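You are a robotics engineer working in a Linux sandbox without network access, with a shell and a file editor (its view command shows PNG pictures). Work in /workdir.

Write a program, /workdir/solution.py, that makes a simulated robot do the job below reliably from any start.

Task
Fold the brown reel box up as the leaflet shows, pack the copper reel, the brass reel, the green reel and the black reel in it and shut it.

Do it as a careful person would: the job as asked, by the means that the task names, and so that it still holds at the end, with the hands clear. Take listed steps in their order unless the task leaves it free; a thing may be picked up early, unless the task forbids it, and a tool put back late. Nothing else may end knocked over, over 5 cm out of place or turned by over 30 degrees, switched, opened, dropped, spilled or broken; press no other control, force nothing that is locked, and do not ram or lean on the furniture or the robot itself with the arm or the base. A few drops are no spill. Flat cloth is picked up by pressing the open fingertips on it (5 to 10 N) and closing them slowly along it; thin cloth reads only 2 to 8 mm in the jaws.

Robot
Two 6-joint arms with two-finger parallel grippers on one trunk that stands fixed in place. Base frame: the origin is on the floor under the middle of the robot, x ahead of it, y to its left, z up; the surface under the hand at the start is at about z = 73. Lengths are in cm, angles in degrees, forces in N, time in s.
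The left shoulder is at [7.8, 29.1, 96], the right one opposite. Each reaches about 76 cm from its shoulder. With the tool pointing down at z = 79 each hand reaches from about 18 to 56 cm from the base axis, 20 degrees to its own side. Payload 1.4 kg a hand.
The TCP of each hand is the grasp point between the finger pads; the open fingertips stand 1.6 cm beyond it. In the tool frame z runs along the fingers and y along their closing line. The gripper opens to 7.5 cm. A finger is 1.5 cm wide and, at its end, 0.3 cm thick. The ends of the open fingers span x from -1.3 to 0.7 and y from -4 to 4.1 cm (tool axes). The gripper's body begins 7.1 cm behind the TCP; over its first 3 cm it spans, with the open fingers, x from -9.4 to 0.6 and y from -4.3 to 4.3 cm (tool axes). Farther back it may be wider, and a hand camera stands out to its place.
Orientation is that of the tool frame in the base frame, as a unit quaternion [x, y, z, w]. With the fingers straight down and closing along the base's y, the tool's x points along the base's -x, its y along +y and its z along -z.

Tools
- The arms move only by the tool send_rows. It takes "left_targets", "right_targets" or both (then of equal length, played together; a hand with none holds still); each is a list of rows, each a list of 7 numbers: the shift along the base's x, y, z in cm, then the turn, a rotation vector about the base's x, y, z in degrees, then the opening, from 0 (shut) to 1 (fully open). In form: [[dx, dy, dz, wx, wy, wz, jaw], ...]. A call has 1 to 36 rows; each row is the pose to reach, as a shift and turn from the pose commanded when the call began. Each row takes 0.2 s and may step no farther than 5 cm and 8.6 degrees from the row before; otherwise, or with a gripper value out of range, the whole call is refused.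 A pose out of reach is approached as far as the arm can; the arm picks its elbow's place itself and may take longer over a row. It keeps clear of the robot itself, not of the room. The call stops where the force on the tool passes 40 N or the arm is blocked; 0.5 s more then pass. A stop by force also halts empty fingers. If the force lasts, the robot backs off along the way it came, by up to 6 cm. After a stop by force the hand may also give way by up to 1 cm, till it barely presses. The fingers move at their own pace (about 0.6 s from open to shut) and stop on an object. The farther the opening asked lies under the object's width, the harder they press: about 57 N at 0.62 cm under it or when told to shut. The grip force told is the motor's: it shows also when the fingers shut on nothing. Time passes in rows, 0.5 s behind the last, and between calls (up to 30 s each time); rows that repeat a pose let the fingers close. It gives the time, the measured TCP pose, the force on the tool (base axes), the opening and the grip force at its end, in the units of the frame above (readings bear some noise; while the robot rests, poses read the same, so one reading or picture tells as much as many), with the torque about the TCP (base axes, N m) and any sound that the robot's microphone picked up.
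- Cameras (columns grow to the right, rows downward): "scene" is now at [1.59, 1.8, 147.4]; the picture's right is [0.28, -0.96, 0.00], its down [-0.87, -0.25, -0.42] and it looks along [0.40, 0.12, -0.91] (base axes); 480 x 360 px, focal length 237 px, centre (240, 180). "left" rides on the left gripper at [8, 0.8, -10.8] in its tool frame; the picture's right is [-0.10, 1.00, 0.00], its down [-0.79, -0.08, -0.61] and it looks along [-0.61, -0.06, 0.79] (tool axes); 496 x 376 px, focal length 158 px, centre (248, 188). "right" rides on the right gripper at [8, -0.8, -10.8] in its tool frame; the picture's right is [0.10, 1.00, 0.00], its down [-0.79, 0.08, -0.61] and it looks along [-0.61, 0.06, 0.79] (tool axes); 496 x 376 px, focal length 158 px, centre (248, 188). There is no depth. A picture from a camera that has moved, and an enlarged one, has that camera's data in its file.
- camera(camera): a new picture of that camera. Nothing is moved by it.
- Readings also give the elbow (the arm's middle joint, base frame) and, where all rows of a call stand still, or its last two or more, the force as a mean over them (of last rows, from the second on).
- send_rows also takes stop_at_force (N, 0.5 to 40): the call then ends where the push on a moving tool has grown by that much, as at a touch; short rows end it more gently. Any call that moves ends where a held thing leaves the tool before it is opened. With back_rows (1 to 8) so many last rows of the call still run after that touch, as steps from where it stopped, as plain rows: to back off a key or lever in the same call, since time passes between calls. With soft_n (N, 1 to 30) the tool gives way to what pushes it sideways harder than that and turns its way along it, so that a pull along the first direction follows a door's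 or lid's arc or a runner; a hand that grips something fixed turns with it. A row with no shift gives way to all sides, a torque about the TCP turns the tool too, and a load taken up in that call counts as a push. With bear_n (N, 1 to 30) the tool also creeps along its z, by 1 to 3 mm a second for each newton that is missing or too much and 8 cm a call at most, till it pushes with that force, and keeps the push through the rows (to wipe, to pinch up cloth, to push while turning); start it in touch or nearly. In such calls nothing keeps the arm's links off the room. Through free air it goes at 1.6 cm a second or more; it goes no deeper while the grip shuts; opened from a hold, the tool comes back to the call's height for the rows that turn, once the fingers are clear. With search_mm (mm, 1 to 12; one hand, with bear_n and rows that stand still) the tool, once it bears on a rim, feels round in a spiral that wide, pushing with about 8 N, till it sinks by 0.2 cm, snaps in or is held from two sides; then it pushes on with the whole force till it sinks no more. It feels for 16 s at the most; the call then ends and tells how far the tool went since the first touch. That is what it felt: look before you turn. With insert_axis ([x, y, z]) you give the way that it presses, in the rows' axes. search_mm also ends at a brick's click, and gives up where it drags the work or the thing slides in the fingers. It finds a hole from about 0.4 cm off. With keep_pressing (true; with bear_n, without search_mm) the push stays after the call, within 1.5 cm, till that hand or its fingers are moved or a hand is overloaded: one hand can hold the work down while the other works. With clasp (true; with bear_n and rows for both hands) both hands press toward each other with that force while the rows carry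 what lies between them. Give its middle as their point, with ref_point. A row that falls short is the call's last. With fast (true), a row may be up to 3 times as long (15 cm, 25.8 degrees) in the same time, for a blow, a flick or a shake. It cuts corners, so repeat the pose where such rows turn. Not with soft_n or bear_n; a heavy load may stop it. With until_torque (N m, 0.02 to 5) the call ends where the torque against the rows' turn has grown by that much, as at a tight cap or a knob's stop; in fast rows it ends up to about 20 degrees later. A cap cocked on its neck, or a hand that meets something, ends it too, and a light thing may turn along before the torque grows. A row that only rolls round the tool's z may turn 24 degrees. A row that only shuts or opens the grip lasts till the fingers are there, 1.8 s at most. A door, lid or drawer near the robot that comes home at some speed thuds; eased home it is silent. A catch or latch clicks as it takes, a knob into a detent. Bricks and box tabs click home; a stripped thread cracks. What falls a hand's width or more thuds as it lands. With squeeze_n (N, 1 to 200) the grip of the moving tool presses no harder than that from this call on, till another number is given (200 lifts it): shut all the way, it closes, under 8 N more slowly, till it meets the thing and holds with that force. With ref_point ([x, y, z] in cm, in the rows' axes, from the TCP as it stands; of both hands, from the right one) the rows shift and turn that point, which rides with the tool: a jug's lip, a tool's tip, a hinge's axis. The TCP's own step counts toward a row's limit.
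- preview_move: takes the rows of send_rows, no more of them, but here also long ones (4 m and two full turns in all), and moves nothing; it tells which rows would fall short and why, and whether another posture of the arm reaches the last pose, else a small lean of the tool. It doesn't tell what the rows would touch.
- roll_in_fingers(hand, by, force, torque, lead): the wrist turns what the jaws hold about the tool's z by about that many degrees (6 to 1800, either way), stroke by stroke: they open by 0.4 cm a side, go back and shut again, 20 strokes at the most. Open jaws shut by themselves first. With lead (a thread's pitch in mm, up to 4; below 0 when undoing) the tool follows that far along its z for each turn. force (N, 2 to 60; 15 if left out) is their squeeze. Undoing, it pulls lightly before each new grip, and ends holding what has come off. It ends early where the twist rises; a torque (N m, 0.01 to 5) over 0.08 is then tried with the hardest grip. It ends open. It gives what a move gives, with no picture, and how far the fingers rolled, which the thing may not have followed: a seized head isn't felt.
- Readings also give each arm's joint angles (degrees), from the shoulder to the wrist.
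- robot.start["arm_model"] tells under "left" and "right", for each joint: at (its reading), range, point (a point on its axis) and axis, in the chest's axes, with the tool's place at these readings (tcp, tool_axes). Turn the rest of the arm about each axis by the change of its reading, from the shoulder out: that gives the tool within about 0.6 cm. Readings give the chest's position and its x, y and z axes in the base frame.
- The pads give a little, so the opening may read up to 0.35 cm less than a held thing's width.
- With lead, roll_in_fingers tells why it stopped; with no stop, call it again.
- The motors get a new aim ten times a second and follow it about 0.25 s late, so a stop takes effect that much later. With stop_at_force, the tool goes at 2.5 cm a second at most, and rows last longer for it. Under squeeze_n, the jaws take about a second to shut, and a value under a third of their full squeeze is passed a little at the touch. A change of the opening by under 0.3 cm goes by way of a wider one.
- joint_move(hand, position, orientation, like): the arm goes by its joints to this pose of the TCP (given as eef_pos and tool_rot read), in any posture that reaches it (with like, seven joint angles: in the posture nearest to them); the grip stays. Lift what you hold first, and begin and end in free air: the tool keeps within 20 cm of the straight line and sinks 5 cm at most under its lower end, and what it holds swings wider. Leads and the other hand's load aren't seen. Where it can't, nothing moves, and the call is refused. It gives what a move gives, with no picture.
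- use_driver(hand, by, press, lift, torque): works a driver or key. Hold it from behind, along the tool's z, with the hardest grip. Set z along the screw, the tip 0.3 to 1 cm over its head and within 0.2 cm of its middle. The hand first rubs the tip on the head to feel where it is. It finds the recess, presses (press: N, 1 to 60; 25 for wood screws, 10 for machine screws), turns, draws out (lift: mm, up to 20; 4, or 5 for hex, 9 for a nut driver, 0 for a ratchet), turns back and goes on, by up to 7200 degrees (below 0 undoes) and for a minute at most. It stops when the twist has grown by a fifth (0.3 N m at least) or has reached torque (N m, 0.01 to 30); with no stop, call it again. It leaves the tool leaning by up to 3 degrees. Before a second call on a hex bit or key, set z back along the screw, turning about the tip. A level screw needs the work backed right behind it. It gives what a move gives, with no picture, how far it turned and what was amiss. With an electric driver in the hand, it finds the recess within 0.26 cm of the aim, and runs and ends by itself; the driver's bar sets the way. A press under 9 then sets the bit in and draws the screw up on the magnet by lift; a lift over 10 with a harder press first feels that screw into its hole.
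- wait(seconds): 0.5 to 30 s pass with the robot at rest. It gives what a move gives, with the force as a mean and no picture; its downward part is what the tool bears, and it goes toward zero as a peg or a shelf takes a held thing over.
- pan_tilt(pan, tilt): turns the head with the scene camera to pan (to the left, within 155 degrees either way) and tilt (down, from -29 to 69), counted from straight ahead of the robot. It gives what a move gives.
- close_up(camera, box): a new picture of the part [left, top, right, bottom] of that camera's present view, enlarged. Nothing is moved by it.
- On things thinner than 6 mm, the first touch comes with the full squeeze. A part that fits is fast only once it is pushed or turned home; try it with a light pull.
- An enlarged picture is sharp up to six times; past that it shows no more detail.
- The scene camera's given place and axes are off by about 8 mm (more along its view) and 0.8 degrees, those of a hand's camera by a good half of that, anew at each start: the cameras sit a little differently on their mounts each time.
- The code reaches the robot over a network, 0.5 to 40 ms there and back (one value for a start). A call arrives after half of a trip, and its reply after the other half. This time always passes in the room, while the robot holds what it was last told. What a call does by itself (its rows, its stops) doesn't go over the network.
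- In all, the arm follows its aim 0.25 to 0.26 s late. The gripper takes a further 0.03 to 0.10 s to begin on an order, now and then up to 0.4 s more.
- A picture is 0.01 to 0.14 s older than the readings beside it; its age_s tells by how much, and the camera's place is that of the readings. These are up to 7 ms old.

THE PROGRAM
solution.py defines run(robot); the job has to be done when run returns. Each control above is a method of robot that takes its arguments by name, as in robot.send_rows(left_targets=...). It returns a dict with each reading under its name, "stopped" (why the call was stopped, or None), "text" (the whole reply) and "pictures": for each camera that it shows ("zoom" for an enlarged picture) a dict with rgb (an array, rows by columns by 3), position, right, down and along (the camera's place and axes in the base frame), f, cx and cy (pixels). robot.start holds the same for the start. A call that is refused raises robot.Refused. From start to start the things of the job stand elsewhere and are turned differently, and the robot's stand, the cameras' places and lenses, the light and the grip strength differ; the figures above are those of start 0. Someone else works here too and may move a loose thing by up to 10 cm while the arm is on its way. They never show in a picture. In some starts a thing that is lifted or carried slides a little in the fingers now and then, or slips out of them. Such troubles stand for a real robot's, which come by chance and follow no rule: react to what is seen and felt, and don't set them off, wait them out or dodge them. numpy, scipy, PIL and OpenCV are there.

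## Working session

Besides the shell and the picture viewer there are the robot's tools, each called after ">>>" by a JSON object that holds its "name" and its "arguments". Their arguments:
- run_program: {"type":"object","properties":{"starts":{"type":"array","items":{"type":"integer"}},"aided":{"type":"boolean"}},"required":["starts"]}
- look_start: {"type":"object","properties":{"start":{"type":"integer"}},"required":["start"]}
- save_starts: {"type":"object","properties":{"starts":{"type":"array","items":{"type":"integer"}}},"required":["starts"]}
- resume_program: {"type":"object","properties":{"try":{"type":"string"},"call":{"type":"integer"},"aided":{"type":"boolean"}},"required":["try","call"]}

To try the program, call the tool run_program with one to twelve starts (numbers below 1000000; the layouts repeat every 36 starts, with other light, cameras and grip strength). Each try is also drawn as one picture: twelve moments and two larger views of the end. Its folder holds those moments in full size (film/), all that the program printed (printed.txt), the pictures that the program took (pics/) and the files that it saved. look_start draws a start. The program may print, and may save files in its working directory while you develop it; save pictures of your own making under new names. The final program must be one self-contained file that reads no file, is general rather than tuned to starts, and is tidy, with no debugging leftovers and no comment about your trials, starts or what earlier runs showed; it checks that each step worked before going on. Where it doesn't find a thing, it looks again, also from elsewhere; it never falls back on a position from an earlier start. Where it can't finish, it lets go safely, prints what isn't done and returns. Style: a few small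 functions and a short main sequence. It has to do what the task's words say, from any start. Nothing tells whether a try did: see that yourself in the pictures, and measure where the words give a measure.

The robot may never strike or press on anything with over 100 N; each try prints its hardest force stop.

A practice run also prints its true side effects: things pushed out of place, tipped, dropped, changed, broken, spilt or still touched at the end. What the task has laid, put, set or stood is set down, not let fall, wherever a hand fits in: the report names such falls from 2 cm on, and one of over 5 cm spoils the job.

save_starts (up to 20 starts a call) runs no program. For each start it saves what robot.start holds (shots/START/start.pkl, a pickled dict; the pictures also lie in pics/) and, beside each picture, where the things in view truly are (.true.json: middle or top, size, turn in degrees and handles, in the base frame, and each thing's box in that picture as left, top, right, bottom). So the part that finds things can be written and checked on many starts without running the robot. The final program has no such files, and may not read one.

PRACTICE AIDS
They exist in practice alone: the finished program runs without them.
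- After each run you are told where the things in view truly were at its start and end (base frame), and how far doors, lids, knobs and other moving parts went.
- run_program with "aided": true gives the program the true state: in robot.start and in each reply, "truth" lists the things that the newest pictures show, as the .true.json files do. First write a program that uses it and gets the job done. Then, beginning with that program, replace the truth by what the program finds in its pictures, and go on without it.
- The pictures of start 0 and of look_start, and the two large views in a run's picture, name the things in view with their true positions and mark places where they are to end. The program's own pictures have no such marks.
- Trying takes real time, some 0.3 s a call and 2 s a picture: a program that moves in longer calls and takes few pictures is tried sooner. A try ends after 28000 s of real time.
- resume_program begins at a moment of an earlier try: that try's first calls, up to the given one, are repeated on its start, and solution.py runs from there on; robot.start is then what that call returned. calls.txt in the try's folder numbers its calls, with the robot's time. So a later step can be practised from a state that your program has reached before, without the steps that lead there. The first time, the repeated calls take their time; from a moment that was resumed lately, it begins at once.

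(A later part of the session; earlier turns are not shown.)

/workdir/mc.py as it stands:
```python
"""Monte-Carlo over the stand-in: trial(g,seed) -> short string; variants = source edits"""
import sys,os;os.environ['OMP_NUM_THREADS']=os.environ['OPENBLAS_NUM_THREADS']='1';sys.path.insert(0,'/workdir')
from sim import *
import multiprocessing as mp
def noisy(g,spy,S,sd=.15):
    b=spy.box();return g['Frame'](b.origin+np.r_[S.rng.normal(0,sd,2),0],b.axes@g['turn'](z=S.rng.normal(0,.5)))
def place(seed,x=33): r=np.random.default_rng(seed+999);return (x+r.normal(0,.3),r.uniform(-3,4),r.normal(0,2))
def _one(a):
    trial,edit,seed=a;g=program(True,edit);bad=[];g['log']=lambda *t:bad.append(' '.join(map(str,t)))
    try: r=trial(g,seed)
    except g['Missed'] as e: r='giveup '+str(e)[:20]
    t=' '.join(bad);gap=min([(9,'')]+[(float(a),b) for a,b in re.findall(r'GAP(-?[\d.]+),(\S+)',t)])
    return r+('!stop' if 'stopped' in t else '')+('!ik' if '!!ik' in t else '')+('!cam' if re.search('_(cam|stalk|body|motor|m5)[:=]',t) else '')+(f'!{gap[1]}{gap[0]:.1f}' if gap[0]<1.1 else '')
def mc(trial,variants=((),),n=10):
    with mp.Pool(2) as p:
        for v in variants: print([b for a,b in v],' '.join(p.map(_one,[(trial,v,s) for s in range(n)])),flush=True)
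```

```bash
cd /workdir; cat src/30_eyes.py src/40_place.py src/60_main.py
```

```text
# ---------------------------------------------------------------- seeing

TINTS = {"copper": (0.36, 0.35), "brass": (0.13, 0.7), "green": (-0.5, 0.43), "black": (-0.02, 0.04)}  # log red/green, green/blue
REEL_RADIUS, REEL_HEIGHT = 2.4, 2.0
RING = np.array([(cos(angle), sin(angle)) for angle in range(0, 360, 20)])


def grid(xs, ys, step):
    return np.stack(np.meshgrid(np.arange(*xs, step), np.arange(*ys, step), indexing="ij"), -1)


def improve(misses, numbers, spread, widths):
    """One step toward the numbers, each near 0 by about its spread, that make misses(numbers) small.

    Misses beyond the widths count for little. Gives the numbers, their covariance and the misses left.
    """
    now, step = misses(numbers), np.zeros(len(spread))
    slopes = np.array([misses(numbers + nudge) - now for nudge in np.eye(len(spread)) / 20]).T * 20
    for width in widths:
        weighted = slopes.T / (1 + ((now + slopes @ step) / width) ** 2)
        covariance = np.linalg.inv(weighted @ slopes + np.diag(np.power(spread, -2.0)))
        step = -covariance @ (weighted @ now + numbers / np.square(spread))
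    return numbers + step, covariance, misses(numbers + step)


def given_camera(picture):
    return Frame(picture["position"], turn(*rotvec(np.array([picture[axis] for axis in ("right", "down", "along")]).T)))


class View:
    """A picture, read as if it were thrown on the table from its camera's place."""

    def __init__(self, picture, camera, solids=()):
        self.camera, self.focal, self.centre = camera, picture["f"], np.array([picture["cx"], picture["cy"]])
        self.rgb = cv2.GaussianBlur(np.asarray(picture["rgb"], np.float32), (0, 0), 0.6)
        self.hiding = [self.project(solid) for solid in solids]

    def project(self, points):
        local = self.camera.local(points)
        return self.centre + self.focal * local[..., :2] / np.maximum(local[..., 2:], 0.1)

    def shadow(self, points):
        rays = points - self.camera.origin
        return self.camera.origin[:2] + rays[:, :2] * (TABLE - self.camera.origin[2]) / rays[:, 2:]

    def pixels(self, spots, height=0.0):
        return self.project(np.insert(spots, 2, TABLE + height, axis=-1))

    def colours(self, spots, height=0.0):
        """The colours at spots on a level, NaN outside of the picture."""
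        where = np.moveaxis(self.pixels(spots, height)[..., ::-1] - 0.5, -1, 0)
        return np.stack([map_coordinates(self.rgb[..., n], where, order=1, cval=np.nan) for n in range(3)], -1)

    def warmth(self, spots):
        """High on card, low on the table and on the robot."""
        red, _, blue = np.moveaxis(self.colours(spots), -1, 0)
        return (red - blue) / (red + blue + 20)

    def shows(self, spots):
        inside = np.isfinite(self.warmth(spots))
        return inside & (distance(self.hiding, self.pixels(spots)) > 4)

    def rim(self, solids):
        """The visible outline of the solids: its points as mixtures of their corners, and its normals."""
        shadows = [self.shadow(solid) for solid in solids]
        corners, first, mix, normals = np.vstack(shadows), 0, [], []
        for shadow in shadows:
            hull = ConvexHull(shadow)
            for (a, b), edge in zip(hull.simplices + first, hull.equations):
                count = int(np.linalg.norm(corners[a] - corners[b]) / 0.5)
                rows = np.zeros((count, len(corners)))
                rows[:, a] = (np.arange(count) + 0.5) / max(count, 1)
                rows[:, b] = 1 - rows[:, a]
                mix.append(rows)
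                normals += [edge[:2]] * count
            first += len(shadow)
        mix, normals = np.vstack(mix), np.array(normals)
        spots = mix @ corners
        free = (distance(shadows, spots + 0.1 * normals) > 0.05) & (distance(shadows, spots + 0.6 * normals) > 0.1)
        free &= self.shows(spots)
        return mix[free], normals[free]

    def edges(self, spots, steps, reach):
        """After how many steps outward from each spot the card ends, and whether it does."""
        offsets = np.arange(-reach - 1.5, reach + 1.6, 0.5)
        warmth = self.warmth(spots[:, None] + steps[:, None] * offsets[:, None])
        drop, offsets = np.nan_to_num(warmth[:, :-6] - warmth[:, 6:]), offsets[3:-3]
        best, most = drop.argmax(1)[:, None], drop.max(1, keepdims=True)
        weights = np.maximum(drop - most / 2, 0) * (abs(np.arange(len(offsets)) - best) < 6) + 1e-9
        return weights @ offsets / weights.sum(1), most[:, 0] > max(0.025, 0.3 * np.percentile(np.append(most, 0), 75))

    def fit(self, solids, spread, reach):
        """The numbers with which solids(numbers) fills the card's outline, their covariance and the share that matches."""
        def misses(numbers):
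            return ((mix @ self.shadow(np.vstack(solids(numbers))) - spots) * normals * scale).sum(1)[found] - ends[found]

        numbers = np.zeros(len(spread))
        for reach in np.geomspace(reach, 3, 7).round():
            mix, normals = self.rim(solids(numbers))
            spots = mix @ self.shadow(np.vstack(solids(numbers)))
            scale = np.linalg.norm(self.pixels(spots + 0.1 * normals) - self.pixels(spots), axis=1)[:, None] * 10
            ends, found = self.edges(spots, normals / scale, reach)
            numbers, covariance, left = improve(lambda numbers: misses(numbers) * 3 / reach, numbers, spread, [3, 1.5, 1, 0.7, 0.7])
        return numbers, covariance, np.sum(abs(left) < np.maximum(1.5, 0.2 * scale[found, 0])) / max(len(found), 60)

    def search(self, box, folds, angles):
        """Roughly where on the table the box's shape is to be seen."""
        spots, patch = grid((10, 85), (-50, 50), 0.5), grid((-32, 32.1), (-32, 32.1), 0.5)
        warmth = self.warmth(spots)
        card = np.where(self.shows(spots), np.clip((warmth - np.nanpercentile(warmth, 20)) / 0.08 - 1, -1, 1), 0)
        best = []
        for angle in heading(box) + np.array(angles):
            turned = on_table(*box.origin[:2], angle)
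            off = distance([self.shadow(solid) for solid in box_solids(turned, folds)], patch + box.origin[:2])
            inside, around = off < 0, (off > 0) & (off < 3)
            score = cv2.filter2D(card, -1, inside / inside.sum() - around / around.sum(), borderType=cv2.BORDER_CONSTANT)
            best.append((score.max(), *spots.reshape(-1, 2)[score.argmax()], angle))
        return on_table(*max(best)[1:])

    def reels(self, area):
        """The round tops of a reel's size within the bounds of some points: how sure, which reel by its tint, and where."""
        spots = grid(*np.c_[area.min(0) - 3, area.max(0) + 3][:2], 0.2)
        shade = np.log(self.colours(spots, REEL_HEIGHT) + 10)
        inner, outer = ([np.roll(shade, -np.round(way * radius / 0.2).astype(int), (0, 1)) for way in RING] for radius in (2.0, 2.8))
        contrast = np.nan_to_num([np.linalg.norm(a - b, axis=-1) for a, b in zip(inner, outer)])
        roundness = cv2.GaussianBlur(np.sort(contrast, axis=0)[1:5].mean(0), (0, 0), 1)
        for peak in map(tuple, np.argwhere((roundness > 0.07) & (roundness == cv2.dilate(roundness, np.ones((27, 27)))))):
            top = np.array([layer[peak] for layer in inner])
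            off, name = min((np.linalg.norm(np.diff(np.median(top, axis=0)) + tint), name) for name, tint in TINTS.items())
            merit = roundness[peak] / (np.linalg.norm(top.std(0)) + 0.05) * np.exp(-(off / 0.35) ** 2)
            if merit > (1 if name == "black" else 0.3) and self.shows(spots[peak][None])[0]:
                yield merit, name, spots[peak]

    def bare(self, spots, sample):
        """How far the table is bare round each spot of a grid; the sample marks spots that show its colour."""
        shade = np.log(self.colours(spots) + 10)
        shade -= np.nanmedian(shade[sample], axis=0)
        plain = (np.ptp(shade, axis=-1) < 0.12) & (abs(shade.mean(-1)) < 0.35) & self.shows(spots)
        return cv2.distanceTransform(cv2.medianBlur(np.pad(plain, 2).astype(np.uint8), 3), cv2.DIST_L2, 5)[2:-2, 2:-2] * np.ptp(spots[:2, 0, 0])


SURVEY = np.array(block((16, 76), (-50, 44), [TABLE]))


class Eyes:
    """Knows where the cameras truly are, where the box stands and how far its panels are folded."""

    def __init__(self, hands):
        self.hands, self.robot = hands, hands.robot
        self.mounts = {camera: Frame([0, 0, 0]) for camera in ("scene", *HANDS)}
        self.box, self.folds = on_table(40, 0), dict.fromkeys(PANELS, 0)
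        self.table, self.reels = None, {}
        self.robot.pan_tilt(pan=0, tilt=65)
        picture = self.robot.camera(camera="scene")["pictures"]["scene"]
        self.whole = View(picture, given_camera(picture))

    def place(self, camera, picture):
        """Where the scene camera or that of a hand truly was for a picture."""
        given = given_camera(picture) @ self.mounts[camera]
        if camera == "scene":
            return given
        arm = self.hands.arms[camera]
        q = arm.joints(picture["reading"])
        return arm.true_pose(q) @ arm.forward(q)[0].inverse() @ given

    def take(self, camera, points=SURVEY):
        """A picture of a hand's camera, or that part of the scene which holds the points."""
        if camera != "scene":
            return {**self.robot.camera(camera=HANDS[camera])["pictures"][HANDS[camera]], "reading": self.hands.reading}
        pixels = self.whole.pixels(self.whole.shadow(points))
        middle, size = (pixels.min(0) + pixels.max(0)) / 2, 2 * self.whole.centre
        half = size * min(((np.ptp(pixels, axis=0) + 20) / size).max(), 1) / 2
        middle = np.clip(middle, half, size - half)
        reply = self.robot.close_up(camera=camera, box=np.r_[middle - half, middle + half].round().astype(int).tolist())
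        return {**reply["pictures"]["zoom"], "reading": self.hands.reading}

    def view(self, camera, picture):
        arms = [arm for hand, arm in self.hands.arms.items() if camera in ("scene", hand)]
        solids = [solid for arm in arms for solid in arm.solids(picture["reading"])]
        return View(picture, self.place(camera, picture), [PLATE, *solids] if camera == "scene" else solids[:4])

    def look(self, camera="scene", points=SURVEY):
        return self.view(camera, self.take(camera, points))

    def survey(self):
        """Looks over the whole table, with the arms out of the way, and notes where the reels lie."""
        self.hands.withdraw(50)
        self.table = self.look()
        self.reels = {name: spot for _, name, spot in sorted(self.table.reels(SURVEY))}

    def match(self, view, box, guess):
        """The share of the outline that matches, the box and its folds, starting from a place and guessed folds."""
        def state(numbers):
            folds = {name: angle + more for (name, angle), more in zip(loose.items(), numbers[3:])}
            return on_table(*box.origin[:2] + numbers[:2], heading(box) + numbers[2]), {**self.folds, **folds}

        springy = ("back", "flap", ("side", LEFT), ("side", RIGHT))
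        loose = {**{name: self.folds[name] for name in springy if self.folds[name] % 90}, **guess}
        numbers, _, share = view.fit(lambda numbers: box_solids(*state(numbers)), [1.5, 1.5, 5] + [8] * len(loose), 24)
        return share, *state(numbers)

    def locate(self, *guesses):
        """Finds the box anew. Each guess tells which folds may have changed, and to about what."""
        guesses = guesses or [{}]
        outline = np.vstack([solid for guess in guesses for solid in box_solids(self.box, {**self.folds, **guess})])
        view = self.look("scene", np.r_[outline + [3, 3, 0], outline - [3, 3, 0]])
        matches = [self.match(view, self.box, guess) for guess in guesses]
        if max(match[0] for match in matches) < 0.7:
            view = self.look()
            matches += [self.match(view, view.search(self.box, {**self.folds, **guess}, range(-48, 49, 8)), guess) for guess in guesses]
        share, box, folds = max(matches, key=lambda match: match[0])
        require(share > 0.5, "the box is not to be seen as it should be")
        self.box, self.folds = box, folds
        return box


def sight(eyes, camera, picture):
    """Where a camera stands to the flat blank, and the weight of that sighting. None if it does not show the blank."""
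    view = eyes.view(camera, picture)

    def blank(error):
        return view.camera @ Frame(view.camera.origin + error[:3], turn(*error[3:]) @ view.camera.axes).inverse() @ eyes.box

    error, covariance, share = view.fit(lambda error: box_solids(blank(error), {}), [1.5] * 3 + [4] * 3, 30)
    play = np.diag(np.square([0.1] * 3 + [0.25] * 3)) * (camera != "scene")
    if share > 0.7:
        return camera, picture, blank(error).inverse() @ view.camera, np.linalg.inv(np.linalg.cholesky(covariance + play))


def adjust(eyes, sightings):
    """Sets the joints' offsets, the cameras' mounts and the blank's place so that all sightings agree."""
    def misses(numbers):
        for camera, mount in zip(eyes.mounts, numbers[:18].reshape(3, 6)):
            eyes.mounts[camera] = Frame(mount[:3], turn(*mount[3:]))
        for arm, errors in zip(eyes.hands.arms.values(), numbers[18:36].reshape(2, 9)):
            arm.calibrate(errors[:6], errors[6:])
        eyes.box = on_table(*guess + numbers[36:])
        rows = []
        for camera, picture, relative, weight in sightings:
            seen, believed = eyes.box @ relative, eyes.place(camera, picture)
            rows.append(weight @ np.r_[seen.origin - believed.origin, rotvec(seen.axes @ believed.axes.T)])
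        return np.concatenate(rows)

    guess = np.r_[eyes.box.origin[:2], heading(eyes.box)]
    spread = np.r_[0.5, 0.5, 1.2, [0.5] * 3, [0.3, 0.3, 0.5, 0.25, 0.25, 0.25] * 2, [0.4, 0.2, 0.4, 3, 1.6, 1.8, 0.15, 0.15, 0.15] * 2, 20, 20, 40]
    numbers = np.zeros(len(spread))
    for widths in ([1000], [30, 10], [5, 3, 2.5]):
        numbers = improve(misses, numbers, spread, widths)[0]


VIEWPOINTS = [((33, 15, 12), 5, -10, 5), ((42, 13, 10), -10, 12, 42), ((36, 16, 7), -85, -28, 8),
              ((45, 16, 6), -128, -28, 28), ((38, 18, 11), -130, 10, 12)]


def measure(hands, eyes):
    """Finds the flat blank and uses it as a gauge for the cameras and the arms."""
    eyes.survey()
    eyes.box = eyes.table.search(eyes.box, {}, range(0, 360, 8))
    pictures = [("scene", eyes.take("scene", np.vstack(box_solids(eyes.box, {}))))]
    line = on_table(0, (eyes.box @ MIDDLE).origin[1] * 0.7)
    for (x, y, z), yaw, ahead, outward in VIEWPOINTS:
        hands.move_both({hand: [line.key([x, y * hand, z], tool(yaw * hand, ahead, outward * hand), 7.5)] * 2 for hand in HANDS})
        pictures += [(hand, eyes.take(hand)) for hand in HANDS]
    for _ in range(2):
        sightings = list(filter(None, (sight(eyes, *picture) for picture in pictures)))
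        require({camera for camera, *_ in sightings} == set(eyes.mounts), "a camera does not show the blank")
        adjust(eyes, sightings)
    eyes.survey()
    require(np.linalg.norm(eyes.box.origin - eyes.locate().origin) < 0.4, "the blank has moved meanwhile")


# ---------------------------------------------------------------- the reels

HAND_POINTS = np.vstack([(np.linspace(FINGER_SHAPE[:4], FINGER_SHAPE[4:], 8).reshape(-1, 3) + [0, 3.6, 0]) * [1, side, 1]
                         for side in (1, -1)] + HAND_PARTS)
PLACES = {"copper": (-2.3, -4.2), "brass": (2.6, 4.2), "green": (2.6, -1.9), "black": (-2.3, 1.9)}
PACKING_LEAN, HANDY = 22, 54  # the lean with which reels go into the box, and how far ahead the hands reach with it


def on_reel(spot, yaw, lean, height=0.0, gap=0.0, pace=4.5):
    """The fingers on a reel, with the hand leaning toward its camera."""
    return on_table(*spot, yaw).key([lean / 70 - 0.3, 0, 0.65 + height], tool(0, -lean), gap, pace=pace)


def grip_at(hands, hand, spot, lean, obstacles):
    """The yaw and the lean with which the hand reaches a reel at the spot and keeps clear of the obstacles, or None."""
    for yaw in sorted(-hand * np.arange(150, -46, -15), key=abs):
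        key = on_reel(spot, yaw, lean)
        pose = Frame(key[TIP], tool(*key[TURN])) @ Frame([0, 0, -1.6])
        if distance([PLATE, *obstacles], pose.point(HAND_POINTS)).min() > 0.8 and all(
                hands.arms[hand].reaches(Frame([0, 0, height]) @ pose) for height in (6, 0)):
            return yaw, lean


def obstacles_for(eyes, name):
    ring = np.vstack([np.insert(RING * REEL_RADIUS, 2, height, axis=1) for height in (0, REEL_HEIGHT)])
    return [on_table(*spot).point(ring) for other, spot in eyes.reels.items() if other != name] + [
        solid for solid in box_solids(eyes.box, eyes.folds) if solid[:, 2].max() > TABLE + 1]


def find_reel(hands, eyes, name):
    """Looks for a reel from the head, then from the hands. Gives the hand on its side."""
    eyes.survey()
    for x, y in ((32, 32), (34, 16), (50, 16), (52, 32)):
        if name not in eyes.reels:
            hands.move_both({hand: [WORLD.key([x, y * hand, 20], tool(0, 25 - x), 7.5)] for hand in HANDS})
            seen = sorted(reel for hand in HANDS for reel in eyes.look(hand).reels(SURVEY))
            eyes.reels.update({other: spot for _, other, spot in seen if other == name})
    require(name in eyes.reels, f"the {name} reel is not to be seen")
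    return LEFT if eyes.reels[name][1] > (eyes.box @ MIDDLE).origin[1] else RIGHT


def pick_reel(hands, eyes, hand, name, grip):
    """Goes over the reel, looks whether it still lies there, and takes it."""
    spot = eyes.reels[name]
    hands.move(hand, on_reel([spot[0], hand * max(spot[1] * hand, 24)], *grip, 9, 7.2), on_reel(spot, *grip, 6, 7.2))
    seen = [(np.linalg.norm(place - spot), place) for _, other, place in eyes.look(hand).reels(spot + RING * 11)
            if other == name or np.linalg.norm(place - spot) < 1.5]
    moved, place = min(seen, default=(0, spot))
    require(moved < 1.5, "the reel has been moved")
    spot = (spot + place) / 2
    hands.move(hand, on_reel(spot, *grip, 2.5, 7.2), *[on_reel(spot, *grip, 0, gap, 0.8) for gap in (7.2, 7.2, 5.5, 4.5, 0, 0)],
               on_reel(spot, *grip, 3.2, pace=1.5), squeeze_n=200)
    require(hands.holds(hand, 2 * REEL_RADIUS), "the reel is not in the jaws")


def put_reel(hands, hand, spot, grip, floor):
    """Lowers the reel till it stands, and lets go."""
    hands.move(hand, on_reel(spot, *grip, floor + 2.5, pace=2), on_reel(spot, *grip, floor - 0.2, pace=0.7))
    require(hands.holds(hand, 2 * REEL_RADIUS), "the reel has slipped")
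    hands.move(hand, *[on_reel(spot, *grip, floor + height, 2 * REEL_RADIUS + 0.7, 1.5) for height in (0, 0, 0, 0, 7)])
    hands.anchor(hand)


def set_aside(hands, eyes, name, zone, farthest):
    """Puts a reel on a bare spot nearby that lies outside of the zone and no farther ahead than given."""
    hand, spots = find_reel(hands, eyes, name), grid((20, 76), (-46, 44), 0.5)
    obstacles, off_box = obstacles_for(eyes, name), distance(box_solids(eyes.box, eyes.folds), spots)
    room = np.minimum(eyes.table.bare(spots, (off_box > 1) & (off_box < 8)), distance(zone, spots)) - REEL_RADIUS
    free = (room > 0.8) & (spots[..., 0] > 26) & (spots[..., 0] < farthest)
    cost = np.linalg.norm(spots - eyes.reels[name], axis=-1) - 8 * np.minimum(room, 2.5) + 15 * (spots[..., 0] > HANDY)
    for lean in (PACKING_LEAN, 35, 48, 0, -20):
        grip = grip_at(hands, hand, eyes.reels[name], lean, obstacles)
        for goal in spots[free][cost[free].argsort()][:600:30] if grip else ():
            release = grip_at(hands, hand, goal, lean, obstacles)
            if release:
                pick_reel(hands, eyes, hand, name, grip)
                hands.move(hand, on_reel(goal, *release, 3.2, pace=3))
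                return put_reel(hands, hand, goal, release, 0)
    raise Missed(f"the {name} reel is out of reach, or there is no room for it")


def in_box(eyes, name):
    return name in eyes.reels and distance(box_solids(eyes.box, eyes.folds)[:1], eyes.reels[name]) < -1.5


def pack_reel(hands, eyes, name):
    hand = find_reel(hands, eyes, name)
    box = eyes.locate()
    if in_box(eyes, name):
        return
    grip = grip_at(hands, hand, eyes.reels[name], PACKING_LEAN, obstacles_for(eyes, name))
    if not grip:
        set_aside(hands, eyes, name, box.point(ELBOW_ROOM), HANDY)
        return pack_reel(hands, eyes, name)
    pick_reel(hands, eyes, hand, name, grip)
    u, v, _ = box.local([*eyes.reels[name], TABLE])
    out, beside, place = box.point([(u, hand * max(v * hand, 17), 0), (0, 18 * hand, 0), (*PLACES[name], 0)])[:, :2]
    level = heading(box), PACKING_LEAN
    hands.move(hand, on_reel(out, *grip, 3.2, pace=3), on_reel(beside, *level, 3.5, pace=3),
               on_reel(beside + (place - beside) / 5, *level, 7, pace=2), on_reel(place, *level, 7, pace=3))
    put_reel(hands, hand, place, level, CARD)
    eyes.survey()
    require(in_box(eyes, name), "the reel is not to be seen in the box")


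# ---------------------------------------------------------------- the working place

ELBOW_ROOM = np.array([block((-12, 25), (-16, 16), [0]), block((15, 21), (-18.5, 18.5), [0])])


def slide_way(box, goal, share):
    return blend(box @ MIDDLE, goal @ MIDDLE, share) @ MIDDLE.inverse()


def slide_box(hands, box, goal, apart):
    """Both hands press their fingertips on the card and slide it to the goal; what they trail by is made up."""
    across = turn(z=-heading(slide_way(box, goal, 0.5))) @ [0, apart, 0]

    def at(hand, share, height, down=0.0, pull=0.0, pace=4.5):
        spot, later = (slide_way(box, goal, share + more).point(across * hand + [0, 0, height]) for more in (0, 0.01))
        push = pull * (later - spot) / np.linalg.norm(later - spot) - [0, 0, down]
        return Frame(spot).key([0, 0, 0], tool(0, min(34 - spot[0], 0), (20 - apart) * hand), push=push, pace=pace)

    hands.move_both({hand: [at(hand, 0, 8), at(hand, 0, 1.3), at(hand, 0, CARD, 3, pace=0.35), at(hand, 0, CARD, 9),
                            *[at(hand, share, CARD, 9, 4.5, 1.5) for share in np.linspace(0, 1, 5)]] for hand in HANDS})
    for _ in range(2):
        trail = {hand: at(hand, 1, CARD)[:2] - hands.tip(hand)[:2] for hand in HANDS}
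        hands.move_both({hand: [arm.key + np.pad(trail[hand], (0, 10))] for hand, arm in hands.arms.items()})
    hands.move_both({hand: [at(hand, 1, CARD, 6), at(hand, 1, CARD), at(hand, 1, 8)] for hand in HANDS})


def place_box(hands, eyes, slack=0):
    """Brings the box straight before the robot, where both hands reach it; reels in its way are set aside first."""
    goal = on_table(33.5, np.clip((eyes.locate() @ MIDDLE).origin[1], -4.5, 4))
    for _ in range(12):
        box = eyes.box
        zone = [*goal.point(ELBOW_ROOM)] + [solid for share in np.linspace(0.1, 1, 19)
                                            for solid in box_solids(slide_way(box, goal, share), eyes.folds)]
        in_the_way = [name for name, spot in eyes.reels.items() if distance(zone, spot) < REEL_RADIUS + 0.5 - 2 * slack]
        if in_the_way:
            set_aside(hands, eyes, in_the_way[0], zone, 70)
            eyes.survey()
        elif all(abs(np.r_[heading(box), box.origin - goal.origin]) / (1 + slack / 2) < [5, 0.7, 1.7, 1]):
            return box
        else:
            eyes.box = slide_way(box, goal, min(1, 45 / abs(heading(box))))
            slide_box(hands, box, eyes.box, 5 if any(eyes.folds.values()) else 11.7)
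            hands.withdraw()
        eyes.locate()
    raise Missed("the box does not slide into place")


# ---------------------------------------------------------------- the job

STEPS = [("find the blank", measure),
         *[(f"fold the {name} side up", partial(fold_side, hand=hand)) for hand, name in HANDS.items()],
         *[(f"fold the {name} ears in", partial(fold_ears, hand=hand)) for hand, name in HANDS.items()],
         ("fold the front wall over the ears", fold_front),
         ("lock the front wall's tabs", lock_front),
         ("raise the back wall and fold the flap", fold_flap),
         *[(f"fold the {name} wing", partial(fold_wing, hand=hand)) for hand, name in HANDS.items()],
         ("stand the lid up", stand_lid),
         *[(f"pack the {name} reel", partial(pack_reel, name=name)) for name in PLACES],
         ("shut the lid", shut_lid)]


def attempt(hands, eyes, what, step):
    """Tries a step a few times; after each miss both hands let go. Tells whether it worked."""
    for _ in range(5):
        try:
            step(hands, eyes)
            return True
        except Missed as trouble:
            print(f"Could not {what}: {trouble}.")
            hands.retreat()
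    return False


def run(robot):
    hands = Hands(robot)
    eyes = Eyes(hands)
    for index, (what, step) in enumerate(STEPS):
        if not attempt(hands, eyes, what, step):
            print("Not done:", "; ".join(what for what, _ in STEPS[index:]))
            return
    print("The box is folded, packed and shut.")
```

```bash
cd /workdir; ls dev tools loc; cat tools/mk2.py; cat dev/all.py; ls -d runs/* 2>/dev/null | tail -20; ls
```

```text
dev:
all.py
e1.py
harness.py
lid.py

loc:
case.py
design.py
f1.py
f2.py
full.py
g1.py
looks.py
m1.py
m2.py
m3.py
one.py
q.py
r0.py
r1.py
r2.py
reach.py
s1.py
sweep.py
t1.py
t2.py
t3.py
t4.py
try.py
u1.py
u2.py
u3.py
v0.py
v1.py
v2.py
v3.py
v4.py
v5.py
v6.py
v7.py
v8.py
v9.py

tools:
cal.py
cal2.py
ed.py
fitk.py
forces.py
geom.py
last.sh
mk.py
mk2.py
mont.py
moved.py
overview.py
rect.py
sum.py
top.py
# usage: mk2.py eN [run stage]  -> solution.py = src/* + harness + dev/eN.py (state of that stage embedded)
import sys,glob,pickle
def source(): return ''.join(open(f).read() for f in sorted(glob.glob('/workdir/src/*.py')))
def load(run):
    f=open(glob.glob(f'/workdir/runs/{run if "_" in run else "%03d_*"%int(run)}')[0]+'/data.pkl','rb');D=[]
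    while True:
        try: D.append(pickle.load(f))
        except EOFError: return D
if __name__=='__main__':
    st=''
    if len(sys.argv)>2: d=[d for d in load(sys.argv[2]) if d['name']==sys.argv[3]][-1];st=d['state'];print('resume at call',d['n'])
    open('/workdir/solution.py','w').write(source()+(open('/workdir/dev/harness.py').read()+open('/workdir/dev/lid.py').read()+f'STATE={st!r}\n'+open(f'/workdir/dev/{sys.argv[1]}.py').read() if len(sys.argv)>1 else ''))
def run(robot): print(steps(robot,tries=3),steps.misses)
runs/050_start12
runs/050_start20
runs/050_start29
runs/050_start33
runs/051_start41
runs/051_start48
runs/051_start52
runs/051_start56
runs/051_start65
runs/051_start70
runs/052_start37
runs/052_start38
runs/052_start39
runs/052_start40
runs/052_start41
runs/052_start42
runs/052_start43
runs/052_start44
runs/052_start46
runs/052_start47
dev
exp
loc
mc.py
pics
runs
shots
sim.py
solution.py
src
start0
tools
```

```bash
cd /workdir; cat dev/harness.py; cat dev/e1.py; cat tools/sum.py; cat loc/case.py; sed -n 1,80p loc/full.py
```

```text
# ======== development harness (not part of the final program)
import sys,pickle,re,os
np.set_printoptions(precision=2,suppress=True,linewidth=200)
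SH={'right side':'RS','left side':'LS','right front ear':'RF','left front ear':'LF','right back ear':'RB','left back ear':'LB','front wall':'FW','wall top':'WT','inner wall':'IW','back wall':'BW','lid':'LID','lid flap':'FL','right lid wing':'RW','left lid wing':'LW'}
LOG=None if 'LOCAL' in globals() else open('log.txt','w')
def log(*a):
    if not globals().get('QUIET'): print(*a,file=LOG,flush=True)
class Spy:
    def __init__(s,robot):
        s.robot=robot;s.start=robot.start;s.Refused=robot.Refused;s.T={};s.seen={};s.n=0;s.split=0;s.strict=0;s.hands=None;s.last=None;s.take(s.start)
    def take(s,r):
        for t in r.get('truth',[]): s.T[t['name']]=t
    def ang(s,k): return s.T['brown reel box '+{v:n for n,v in SH.items()}[k]]['now']
    def box(s):
        if not s.T: return Frame([0,0,TABLE])
        b=s.T['brown reel box'];return Frame([*b['centre'][:2],TABLE],turn(z=b['yaw']+90))
    def __getattr__(s,name):
        def call(**kw):
            f=sys._getframe(1)
            while f.f_code.co_name in('move','move_both','wait','let_go','<dictcomp>','<listcomp>'): f=f.f_back
            tag=f.f_code.co_name;T=[k for k in kw if k.endswith('_targets')]
            if not(s.split and name=='send_rows'): return s.one(name,kw,tag,True)
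            n=len(kw[T[0]])
            for a in range(0,n,s.split):
                part={k:[[*np.subtract(r[:3],b[:3]).tolist(),*rotvec(turn(*r[3:6])@turn(*b[3:6]).T).tolist(),r[6]] for b in[kw[k][a-1] if a else [0]*6] for r in kw[k][a:a+s.split]] for k in T}
                r=s.one(name,{**kw,**part},f'{tag}.{a+s.split}',a+s.split>=n)
                if r['stopped']: break
            return r
        return call
    def one(s,name,kw,tag,end):
        try: r=getattr(s.robot,name)(**kw)
        except s.Refused as e: log('   REFUSED',name,tag,e);raise
        s.n+=1;s.take(r)
        if name not in('send_rows','wait'): return r
        t=f"#{s.n} {tag}{'(w)'*(name=='wait')} t={r['time_s']:.0f}"
        if 'brown reel box' in s.T:
            b=s.T['brown reel box'];now=np.r_[b['centre'],b['yaw']+90,b['tilt']]-[0,0,73.1,0,0]
            if s.last is None or (abs(now-s.last)>[.25,.25,.25,1.5,1.5]).any(): s.last=now;t+=' box(%.1f,%.1f,%.1f;%.0f/%.0f)'%tuple(now)
        for k,v in SH.items():
            a=s.T.get('brown reel box '+k,{}).get('now',0)
            if abs(a-s.seen.get(v,0))>1.4: s.seen[v]=a;t+=f' {v}={a:.0f}'
        for h,n in HANDS.items():
            if n+'_targets' in kw and s.hands:
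                A=s.hands.arms[h];w=r[n+'_gripper_width'];e=A.true_pose(A.joints(r)).point([-.15,A.key[FINGER]*w/2,1.6])-A.key[TIP]
                t+=f" |{n[0]}"+(' e%.1f,%.1f,%.1f'%tuple(e) if end and abs(e).max()>.35 else '')+f" F{np.linalg.norm(r[n+'_force']):.0f} w{w:.2f}"+(f"/{r[n+'_finger_force']:.0f}" if 1<r[n+'_finger_force'] and w>.1 else '')
        t+=''.join(' >>'+l.replace('approached as far as the arm can','').replace('(the readings are from after the stop); the commanded pose is now the measured one','')[:150] for l in r['text'].split('\n') if not l.startswith(('left_','right_','chest','head','time_s','stops so far','left joints allow','right joints allow')))
        if BAD: t+=' !!'+max(BAD)[1];BAD.clear()
        log(t.replace('-0.0','0').replace('0.','.').replace('-.','-.') if 0 else t,s.robot.note(f'{s.n} {tag}') if 'LOCAL' in globals() else '')
        if s.strict and r['stopped']: raise Missed('stop')
        return r
    def stage(s,name,*state):
        h=s.hands;h.robot=None;rd=h.reading;h.reading=None
        dump=lambda o:('@',type(o).__name__,dump(vars(o))) if type(o).__name__ in CLASSES else {k:dump(v) for k,v in o.items()} if isinstance(o,dict) else [dump(v) for v in o] if isinstance(o,list) else o
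        if 'LOCAL' not in globals():
            with open('data.pkl','ab') as f: pickle.dump(dict(name=name,n=s.n,state=pickle.dumps((s.n,dump([h,*state]))).hex()),f)
        h.robot=s;h.reading=rd;log(f'== {name} (call {s.n})',' '.join(f'{k}={s.ang(k):.0f}' for k in s.seen))
    def load(s):
        def undo(o):
            if isinstance(o,tuple) and len(o)==3 and isinstance(o[0],str) and o[0]=='@': x=object.__new__(globals()[o[1]]);vars(x).update(undo(o[2]));return x
            return {k:undo(v) for k,v in o.items()} if isinstance(o,dict) else [undo(v) for v in o] if isinstance(o,list) else o
        s.n,st=pickle.loads(bytes.fromhex(STATE));st=undo(st);s.hands=st[0];s.hands.robot=s;s.hands.reading=s.start;return st
CLASSES=('Hands','Arm','Frame','Eyes','Box')
BAD=[];_aim=Arm.aim
def aim(s,key):
    r=_aim(s,key);p=s.forward(s.q)[0];d=np.linalg.norm(p.point([-.15,key[FINGER]*key[GAP]/2,1.6])+s.shift-key[TIP])
    a=np.linalg.norm(rotvec(p.axes@tool(*key[TURN]).T))
    if d>.3 or a>2: BAD.append((a,f'ik {s.name[0]} {np.degrees(s.q).round().astype(int).tolist()} {a:.0f}/{d:.1f}'))
    return r
Arm.aim=aim
OFFS0={-1:np.radians([.11,.07,-.79,.38,2.38,2.38]),1:np.radians([-.88,-.05,-.86,1.11,-.38,-1.])}
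def zoom(spy,P,w=45):
    p=spy.camera(camera='scene')['pictures']['scene'] if not hasattr(zoom,'p') else zoom.p;zoom.p=p
    d=P-p['position'];c=np.array([p['cx'],p['cy']])+p['f']*np.array([d@p['right'],d@p['down']])/(d@p['along']);w=w*p['f']/np.linalg.norm(d);h=w*.75
    return spy.close_up(camera='scene',box=[int(c[0]-w/2),int(c[1]-h/2),int(c[0]+w/2),int(c[1]+h/2)])['pictures']['zoom']

PN={'front':'FW','back':'BW','lid':'LID','flap':'FL',**{(n,h):c+k for n,k in(('side','S'),('wing','W')) for h,c in((1,'L'),(-1,'R'))}}
_locate,_match,_survey=Eyes.locate,Eyes.match,Eyes.survey;SHARES=[]
def match(s,view,*a): r=_match(s,view,*a);SHARES.append(r[0]);match.view=view;return r
def locate(s,*G):
    SHARES.clear();before=dict(box=(s.box.origin,s.box.axes),folds=dict(s.folds),G=G);tag=sys._getframe(1).f_code.co_name
    try: return _locate(s,*G)
    finally:
        spy=s.robot;b=spy.box();A=lambda k:spy.T.get('brown reel box '+{v:n for n,v in SH.items()}[k],{}).get('now',np.nan)
        log(f'   see {tag}',np.array(SHARES),('err' if spy.T else 'at')+' %.1f,%.1f,%.1f'%(*(s.box.origin-b.origin)[:2],heading(s.box)-heading(b)),*[f'{k}={s.folds[n]:.0f}/{A(k):.0f}' for n,k in PN.items() if s.folds[n]!=before['folds'][n]],*[f"tip={s.folds['floor']:.0f}"]*bool(s.folds['floor']))
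        if 'LOCAL' not in globals():
            v=match.view
            with open('looks.pkl','ab') as f: pickle.dump(dict(before,tag=tag,n=spy.n,T=dict(spy.T),view={**vars(v),'rgb':v.rgb.round().astype('u1'),'camera':(v.camera.origin,v.camera.axes)}),f)
def survey(s):
    _survey(s);T=s.robot.T;log('   reels',*[n[:2]+('(%.1f,%.1f,%.1f)'%tuple(np.subtract(T[n+' reel']['centre'],[0,0,74])) if n+' reel' in T else '')+(':%.1f'%np.linalg.norm(s.reels[n]-T[n+' reel']['centre'][:2]) if n in s.reels and n+' reel' in T else '(%.1f,%.1f,)'%tuple(s.reels[n]) if n in s.reels else ':?') for n in TINTS])
Eyes.locate,Eyes.match,Eyes.survey=locate,match,survey
def steps(robot,first=0,last=99,tries=5,resume=False,prepare=None):
    spy=Spy(robot)
    if resume: H,E=spy.load();E.hands,E.robot=H,spy;p=spy.camera(camera='scene')['pictures']['scene'];E.whole=View(p,given_camera(p))
    else: H=spy.hands=Hands(spy);E=Eyes(H)
    if prepare: prepare(spy,H,E)
    steps.spy=spy;steps.misses=[]
    for i,(what,step) in list(enumerate(STEPS))[first:last]:
        for t in range(tries):
            try: step(H,E);break
            except Missed as e: log('!!! MISSED',what,e);steps.misses.append(f'{i}:{str(e)[:28]}');H.retreat()
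        else: return False
        keep=E.hands,E.robot,E.whole,E.table;E.hands=E.robot=E.whole=E.table=None;spy.stage(str(i+1),E);E.hands,E.robot,E.whole,E.table=keep
    return True
def both(H,E):
    for h in HANDS:
        for t in range(3):
            try: start_side(H,place_box(H,E),h);break
            except Missed as e: log('!!! MISSED',e);H.retreat()
STEPS[1]=('both',both)
def run(robot): steps(robot,0,2,tries=2)
# usage: sum.py run [ctx] : compact view of the logs of a run's starts
import sys,glob,re
ctx=int(sys.argv[2]) if len(sys.argv)>2 else 4
for d in sorted(glob.glob('/workdir/runs/%03d_*'%int(sys.argv[1]))):
    L=open(d+'/log.txt').read().split('\n');print('=====',d[14:],[l.split()[2] for l in L if l.startswith('#')][-1]);show=set()
    for i,l in enumerate(L):
        if 'MISSED' in l: show|=set(range(i-ctx,i+1))
        if re.search('REFUSED|>>(?!heard: click)',l) or re.match('== (5|16) ',l): show.add(i)
        m=re.search(r'see (\S+) \[(.*)\] (?:err|at) (\S+)',l)
        if m and (max(map(float,m[2].split()))<.75 or 'tip=' not in l and '] err' in l and max(abs(float(v))/k for v,k in zip(m[3].split(','),(.5,.5,1.6)))>1): show.add(i)
    for i in sorted(show): print(L[i][:190])
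# usage: case.py "trial kwargs" [regex [sheet kwargs]]
import sys;sys.path.insert(0,'/workdir');sys.path.insert(0,'/workdir/loc');from full import *
R={n:tuple(np.array([36,-2])+[-v,u]) for n,(u,v) in {"copper": (-2.3, -4.2), "brass": (2.6, 4.2), "green": (2.6, -1.9), "black": (-2.3, 1.9)}.items()}
a=sys.argv[1:];g=program();f=open('/tmp/full.log','w');g['log']=lambda *t:print(*t,file=f,flush=True);print(eval('trial(g,%s)'%a[0]))
if len(a)>1: trial.S.sheet(a[1],**eval('dict(%s)'%(a+[''])[2]))
# usage: full.py start [first last] [regex] -> /tmp/full.log ; full.py a:b -> summary over layouts
import sys;sys.path.insert(0,'/workdir');from mc import *
import time
REST=[{},{},dict(LS=83),dict(RS=83),dict(LF=76,LB=89),dict(RF=76,RB=89),dict(FW=90,WT=90,IW=90,BW=15),{},dict(BW=16,LID=6,FL=50),dict(LW=92),dict(RW=92),dict(BW=41,LID=9)]
def trial(g,start,first=0,last=99,seed=None,more={},box=None,reels={},tries=int(os.environ.get('TRIES',3))):
    seed=start if seed is None else seed;rest={k:v for r in REST[:first+1] for k,v in r.items()};rest.update(more);r=np.random.default_rng(seed)
    if first>1 and not box: box=(33.5 if first<8 else 31 if first<11 else 36,r.choice([-6,5,0]),r.normal(0,1));reels={**dict(copper=(30,-30),green=(42,-30),brass=(30,26),black=(42,26)),**{n:(box[0]+u,box[1]+v) for n,(u,v) in list(g['PLACES'].items())[:max(0,first-11)]},**reels}
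    S=trial.S=Cam(start,seed,1,rest,box,reels)
    def prepare(spy,H,E):
        spy.split=int(os.environ.get('SPLIT',0))
        if first:
            E.box=spy.box();E.mounts['scene']=g['given_camera'](p:=S.camera('scene')['pictures']['scene']).inverse()@g['Frame'](p['position']+[.4,-.3,-.8],g['turn'](.3,-.4,.5)@g['given_camera'](p).axes)
            N={**g['PN'],'top':'WT','inner':'IW',**{('ear',h,e):a+b for h,a in((1,'L'),(-1,'R')) for e,b in((1,'B'),(-1,'F'))}};E.folds.update({n:90 if first>5 and n[0] in("side","ear") else rest[k] for n,k in N.items() if k in rest});E.survey()
    ok=g['steps'](S,first,last,tries,prepare=prepare);return f"{start}:{'ok' if ok else 'FAIL'}{g['steps'].misses or ''}t{S.d.time:.0f}"
class Part:
    def __init__(s,*a,**k): s.a,s.k=a,k
    def __call__(s,g,start): return trial(g,start%36,*s.a,seed=start,**s.k)
if __name__=='__main__':
    a=sys.argv[1:];rng=[int(x) for x in a[1:3]]
    if ':' in a[0]:
        from mc import _one
        with mp.Pool(2) as p:
            for r in p.imap(_one,[(Part(*rng),eval(a[3]) if len(a)>3 else (),s) for s in range(*map(int,a[0].split(':')))]): print(r,end=' | ',flush=True)
    else:
        g=program();f=open('/tmp/full.log','w');g['log']=lambda *t:print(*t,file=f,flush=True);t=time.time();print(trial(g,int(a[0])%36,*rng,seed=int(a[0])),time.time()-t)
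        if len(a)>3: trial.S.sheet(a[3],**eval('dict(%s)'%(a+[''])[4]))
```

```bash
cd /workdir; grep -n -i -B6 -A6 "out of reach" runs/052_start38/log.txt | cut -c1-260 | head -60
```

```text
140-#159 tip_tray t=323 box(33.7,-4.5,0.0;4/0) LS=82 |l F1 w0.21/59 |r F1 w0.01 
141-#160 tip_tray t=325 box(35.7,-4.4,5.0;4/45) BW=42 LID=3 |l F6 w0.21/59 
142-   see fold_front [0.94 0.49 0.5 ] err -2.2,-0.1,0.2 BW=47/42 LS=81/82 RS=85/84 tip=46
143-#162 lift_front t=328 |r F2 w0.01 
144-#163 lift_front t=332 box(34.1,-4.6,0.0;6/0) RS=79 LS=90 RF=86 LF=89 FW=77 WT=7 IW=6 BW=18 LW=2 |l F12 w0.21/59 |r e0.6,0.0,-0.0 F1 w0.01 
145-   see fold_front [1.   0.67 0.83] err 0.1,0.1,-0.3 FW=77/77 BW=17/18 LS=83/90
146:#165 roll_front t=334 RF=93 LF=91 FW=91 WT=20 IW=12 |r e0.7,0.2,7.0 F7 w0.01 >>right hand out of reach, : row 3 (row 3: the arm would meet the other arm; short by 1.0 cm and 1.0 degrees) 
147-!!! MISSED fold the front wall over the ears the right hand does not get there
148-#168 withdraw t=337 box(40.7,-3.1,0.5;12/4) LS=87 RF=78 LF=85 FW=48 WT=7 IW=1 |l F1 w2.22 
149-#170 withdraw t=341 |l F4 w7.50 
150-#171 withdraw t=345 box(40.8,-3.1,0.0;12/0) |r F1 w7.49 
151-#172 withdraw t=346 |l F1 w7.50 
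152-#173 withdraw t=348 |r F1 w7.49 
```

```bash
cd /workdir; ls runs/052_start38; sed -n 163,166p runs/052_start38/calls.txt | cut -c1-400; grep -n "def \|^class " sim.py mc.py | head -60
```

```text
calls.txt
data.pkl
film
film.png
log.txt
looks.pkl
pics
printed.txt
solution.py
163 331.8 s send_rows
164 331.8 s close_up
165 333.7 s send_rows
166 334.4 s joint_move
sim.py:7:def rect(a,b,v,w=None): w=w or v;return [(a,-v),(a,v),(b,w),(b,-w)]
sim.py:19:def build(rng,mu_card,var):
sim.py:21:    def mesh(n,V,extra): meshes.append(f'<mesh name="{n}" vertex="{m_(V)}"/>');return f'<geom name="{n}" type="mesh" mesh="{n}" {extra}/>'
sim.py:22:    def panel(n):
sim.py:26:    def arm(h):
sim.py:45:class Sim:
sim.py:47:    def __init__(s,box=(36,0,0),seed=0,var=0,rest={},mu_card=.45,reels=None):
sim.py:60:    def meas(s,h): return s.d.qpos[s.qa[h]]+s.K[h].at-s.off[h]
sim.py:61:    def wrench(s,h): q=s.meas(h);return -np.linalg.lstsq(s.K[h].fk(q)[2].T,KP*(s.q[h]-q),rcond=1e-3)[0]
sim.py:62:    def step(s,T,to={},jaw={}):
sim.py:83:    def angles(s): return dict(zip(s.names,np.degrees(s.d.qpos[s.ja])))
sim.py:84:    def read(s,stopped=None,text=''):
sim.py:91:    def guard(s):
sim.py:96:    def send_rows(s,left_targets=None,right_targets=None,squeeze_n=None,**kw):
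sim.py:108:    def joint_move(s,hand,position,orientation,like=None):
sim.py:110:    def wait(s,seconds): s.step(seconds);return s.read()
sim.py:111:    def pan_tilt(s,**k): return s.read()
sim.py:112:    def camera(s,camera): return dict(s.read(),pictures={camera:None})
sim.py:113:    def note(s,tag):
sim.py:115:    def draw(s,qpos,az,el,W=400,span=36,at=(2,0,5)):
sim.py:131:    def sheet(s,pat='',views=((-150,30),),cols=4,W=400,**k):
sim.py:138:def program(quiet=False,edit=()):
sim.py:144:    def wire(S): spy=g['Spy'](S);spy.hands=g['Hands'](spy);return spy,spy.hands
sim.py:146:class Cam(Sim):
sim.py:149:    def __init__(s,start,seed=0,var=1,rest={},box=None,reels={}):
sim.py:153:    def shot(s,pos,R,f,c,size,gpos=None,gR=None):
sim.py:155:        def fill(P,col):
sim.py:171:    def close_up(s,camera,box):
sim.py:174:    def camera(s,camera):
mc.py:5:def noisy(g,spy,S,sd=.15):
mc.py:7:def place(seed,x=33): r=np.random.default_rng(seed+999);return (x+r.normal(0,.3),r.uniform(-3,4),r.normal(0,2))
mc.py:8:def _one(a):
mc.py:14:def mc(trial,variants=((),),n=10):
```

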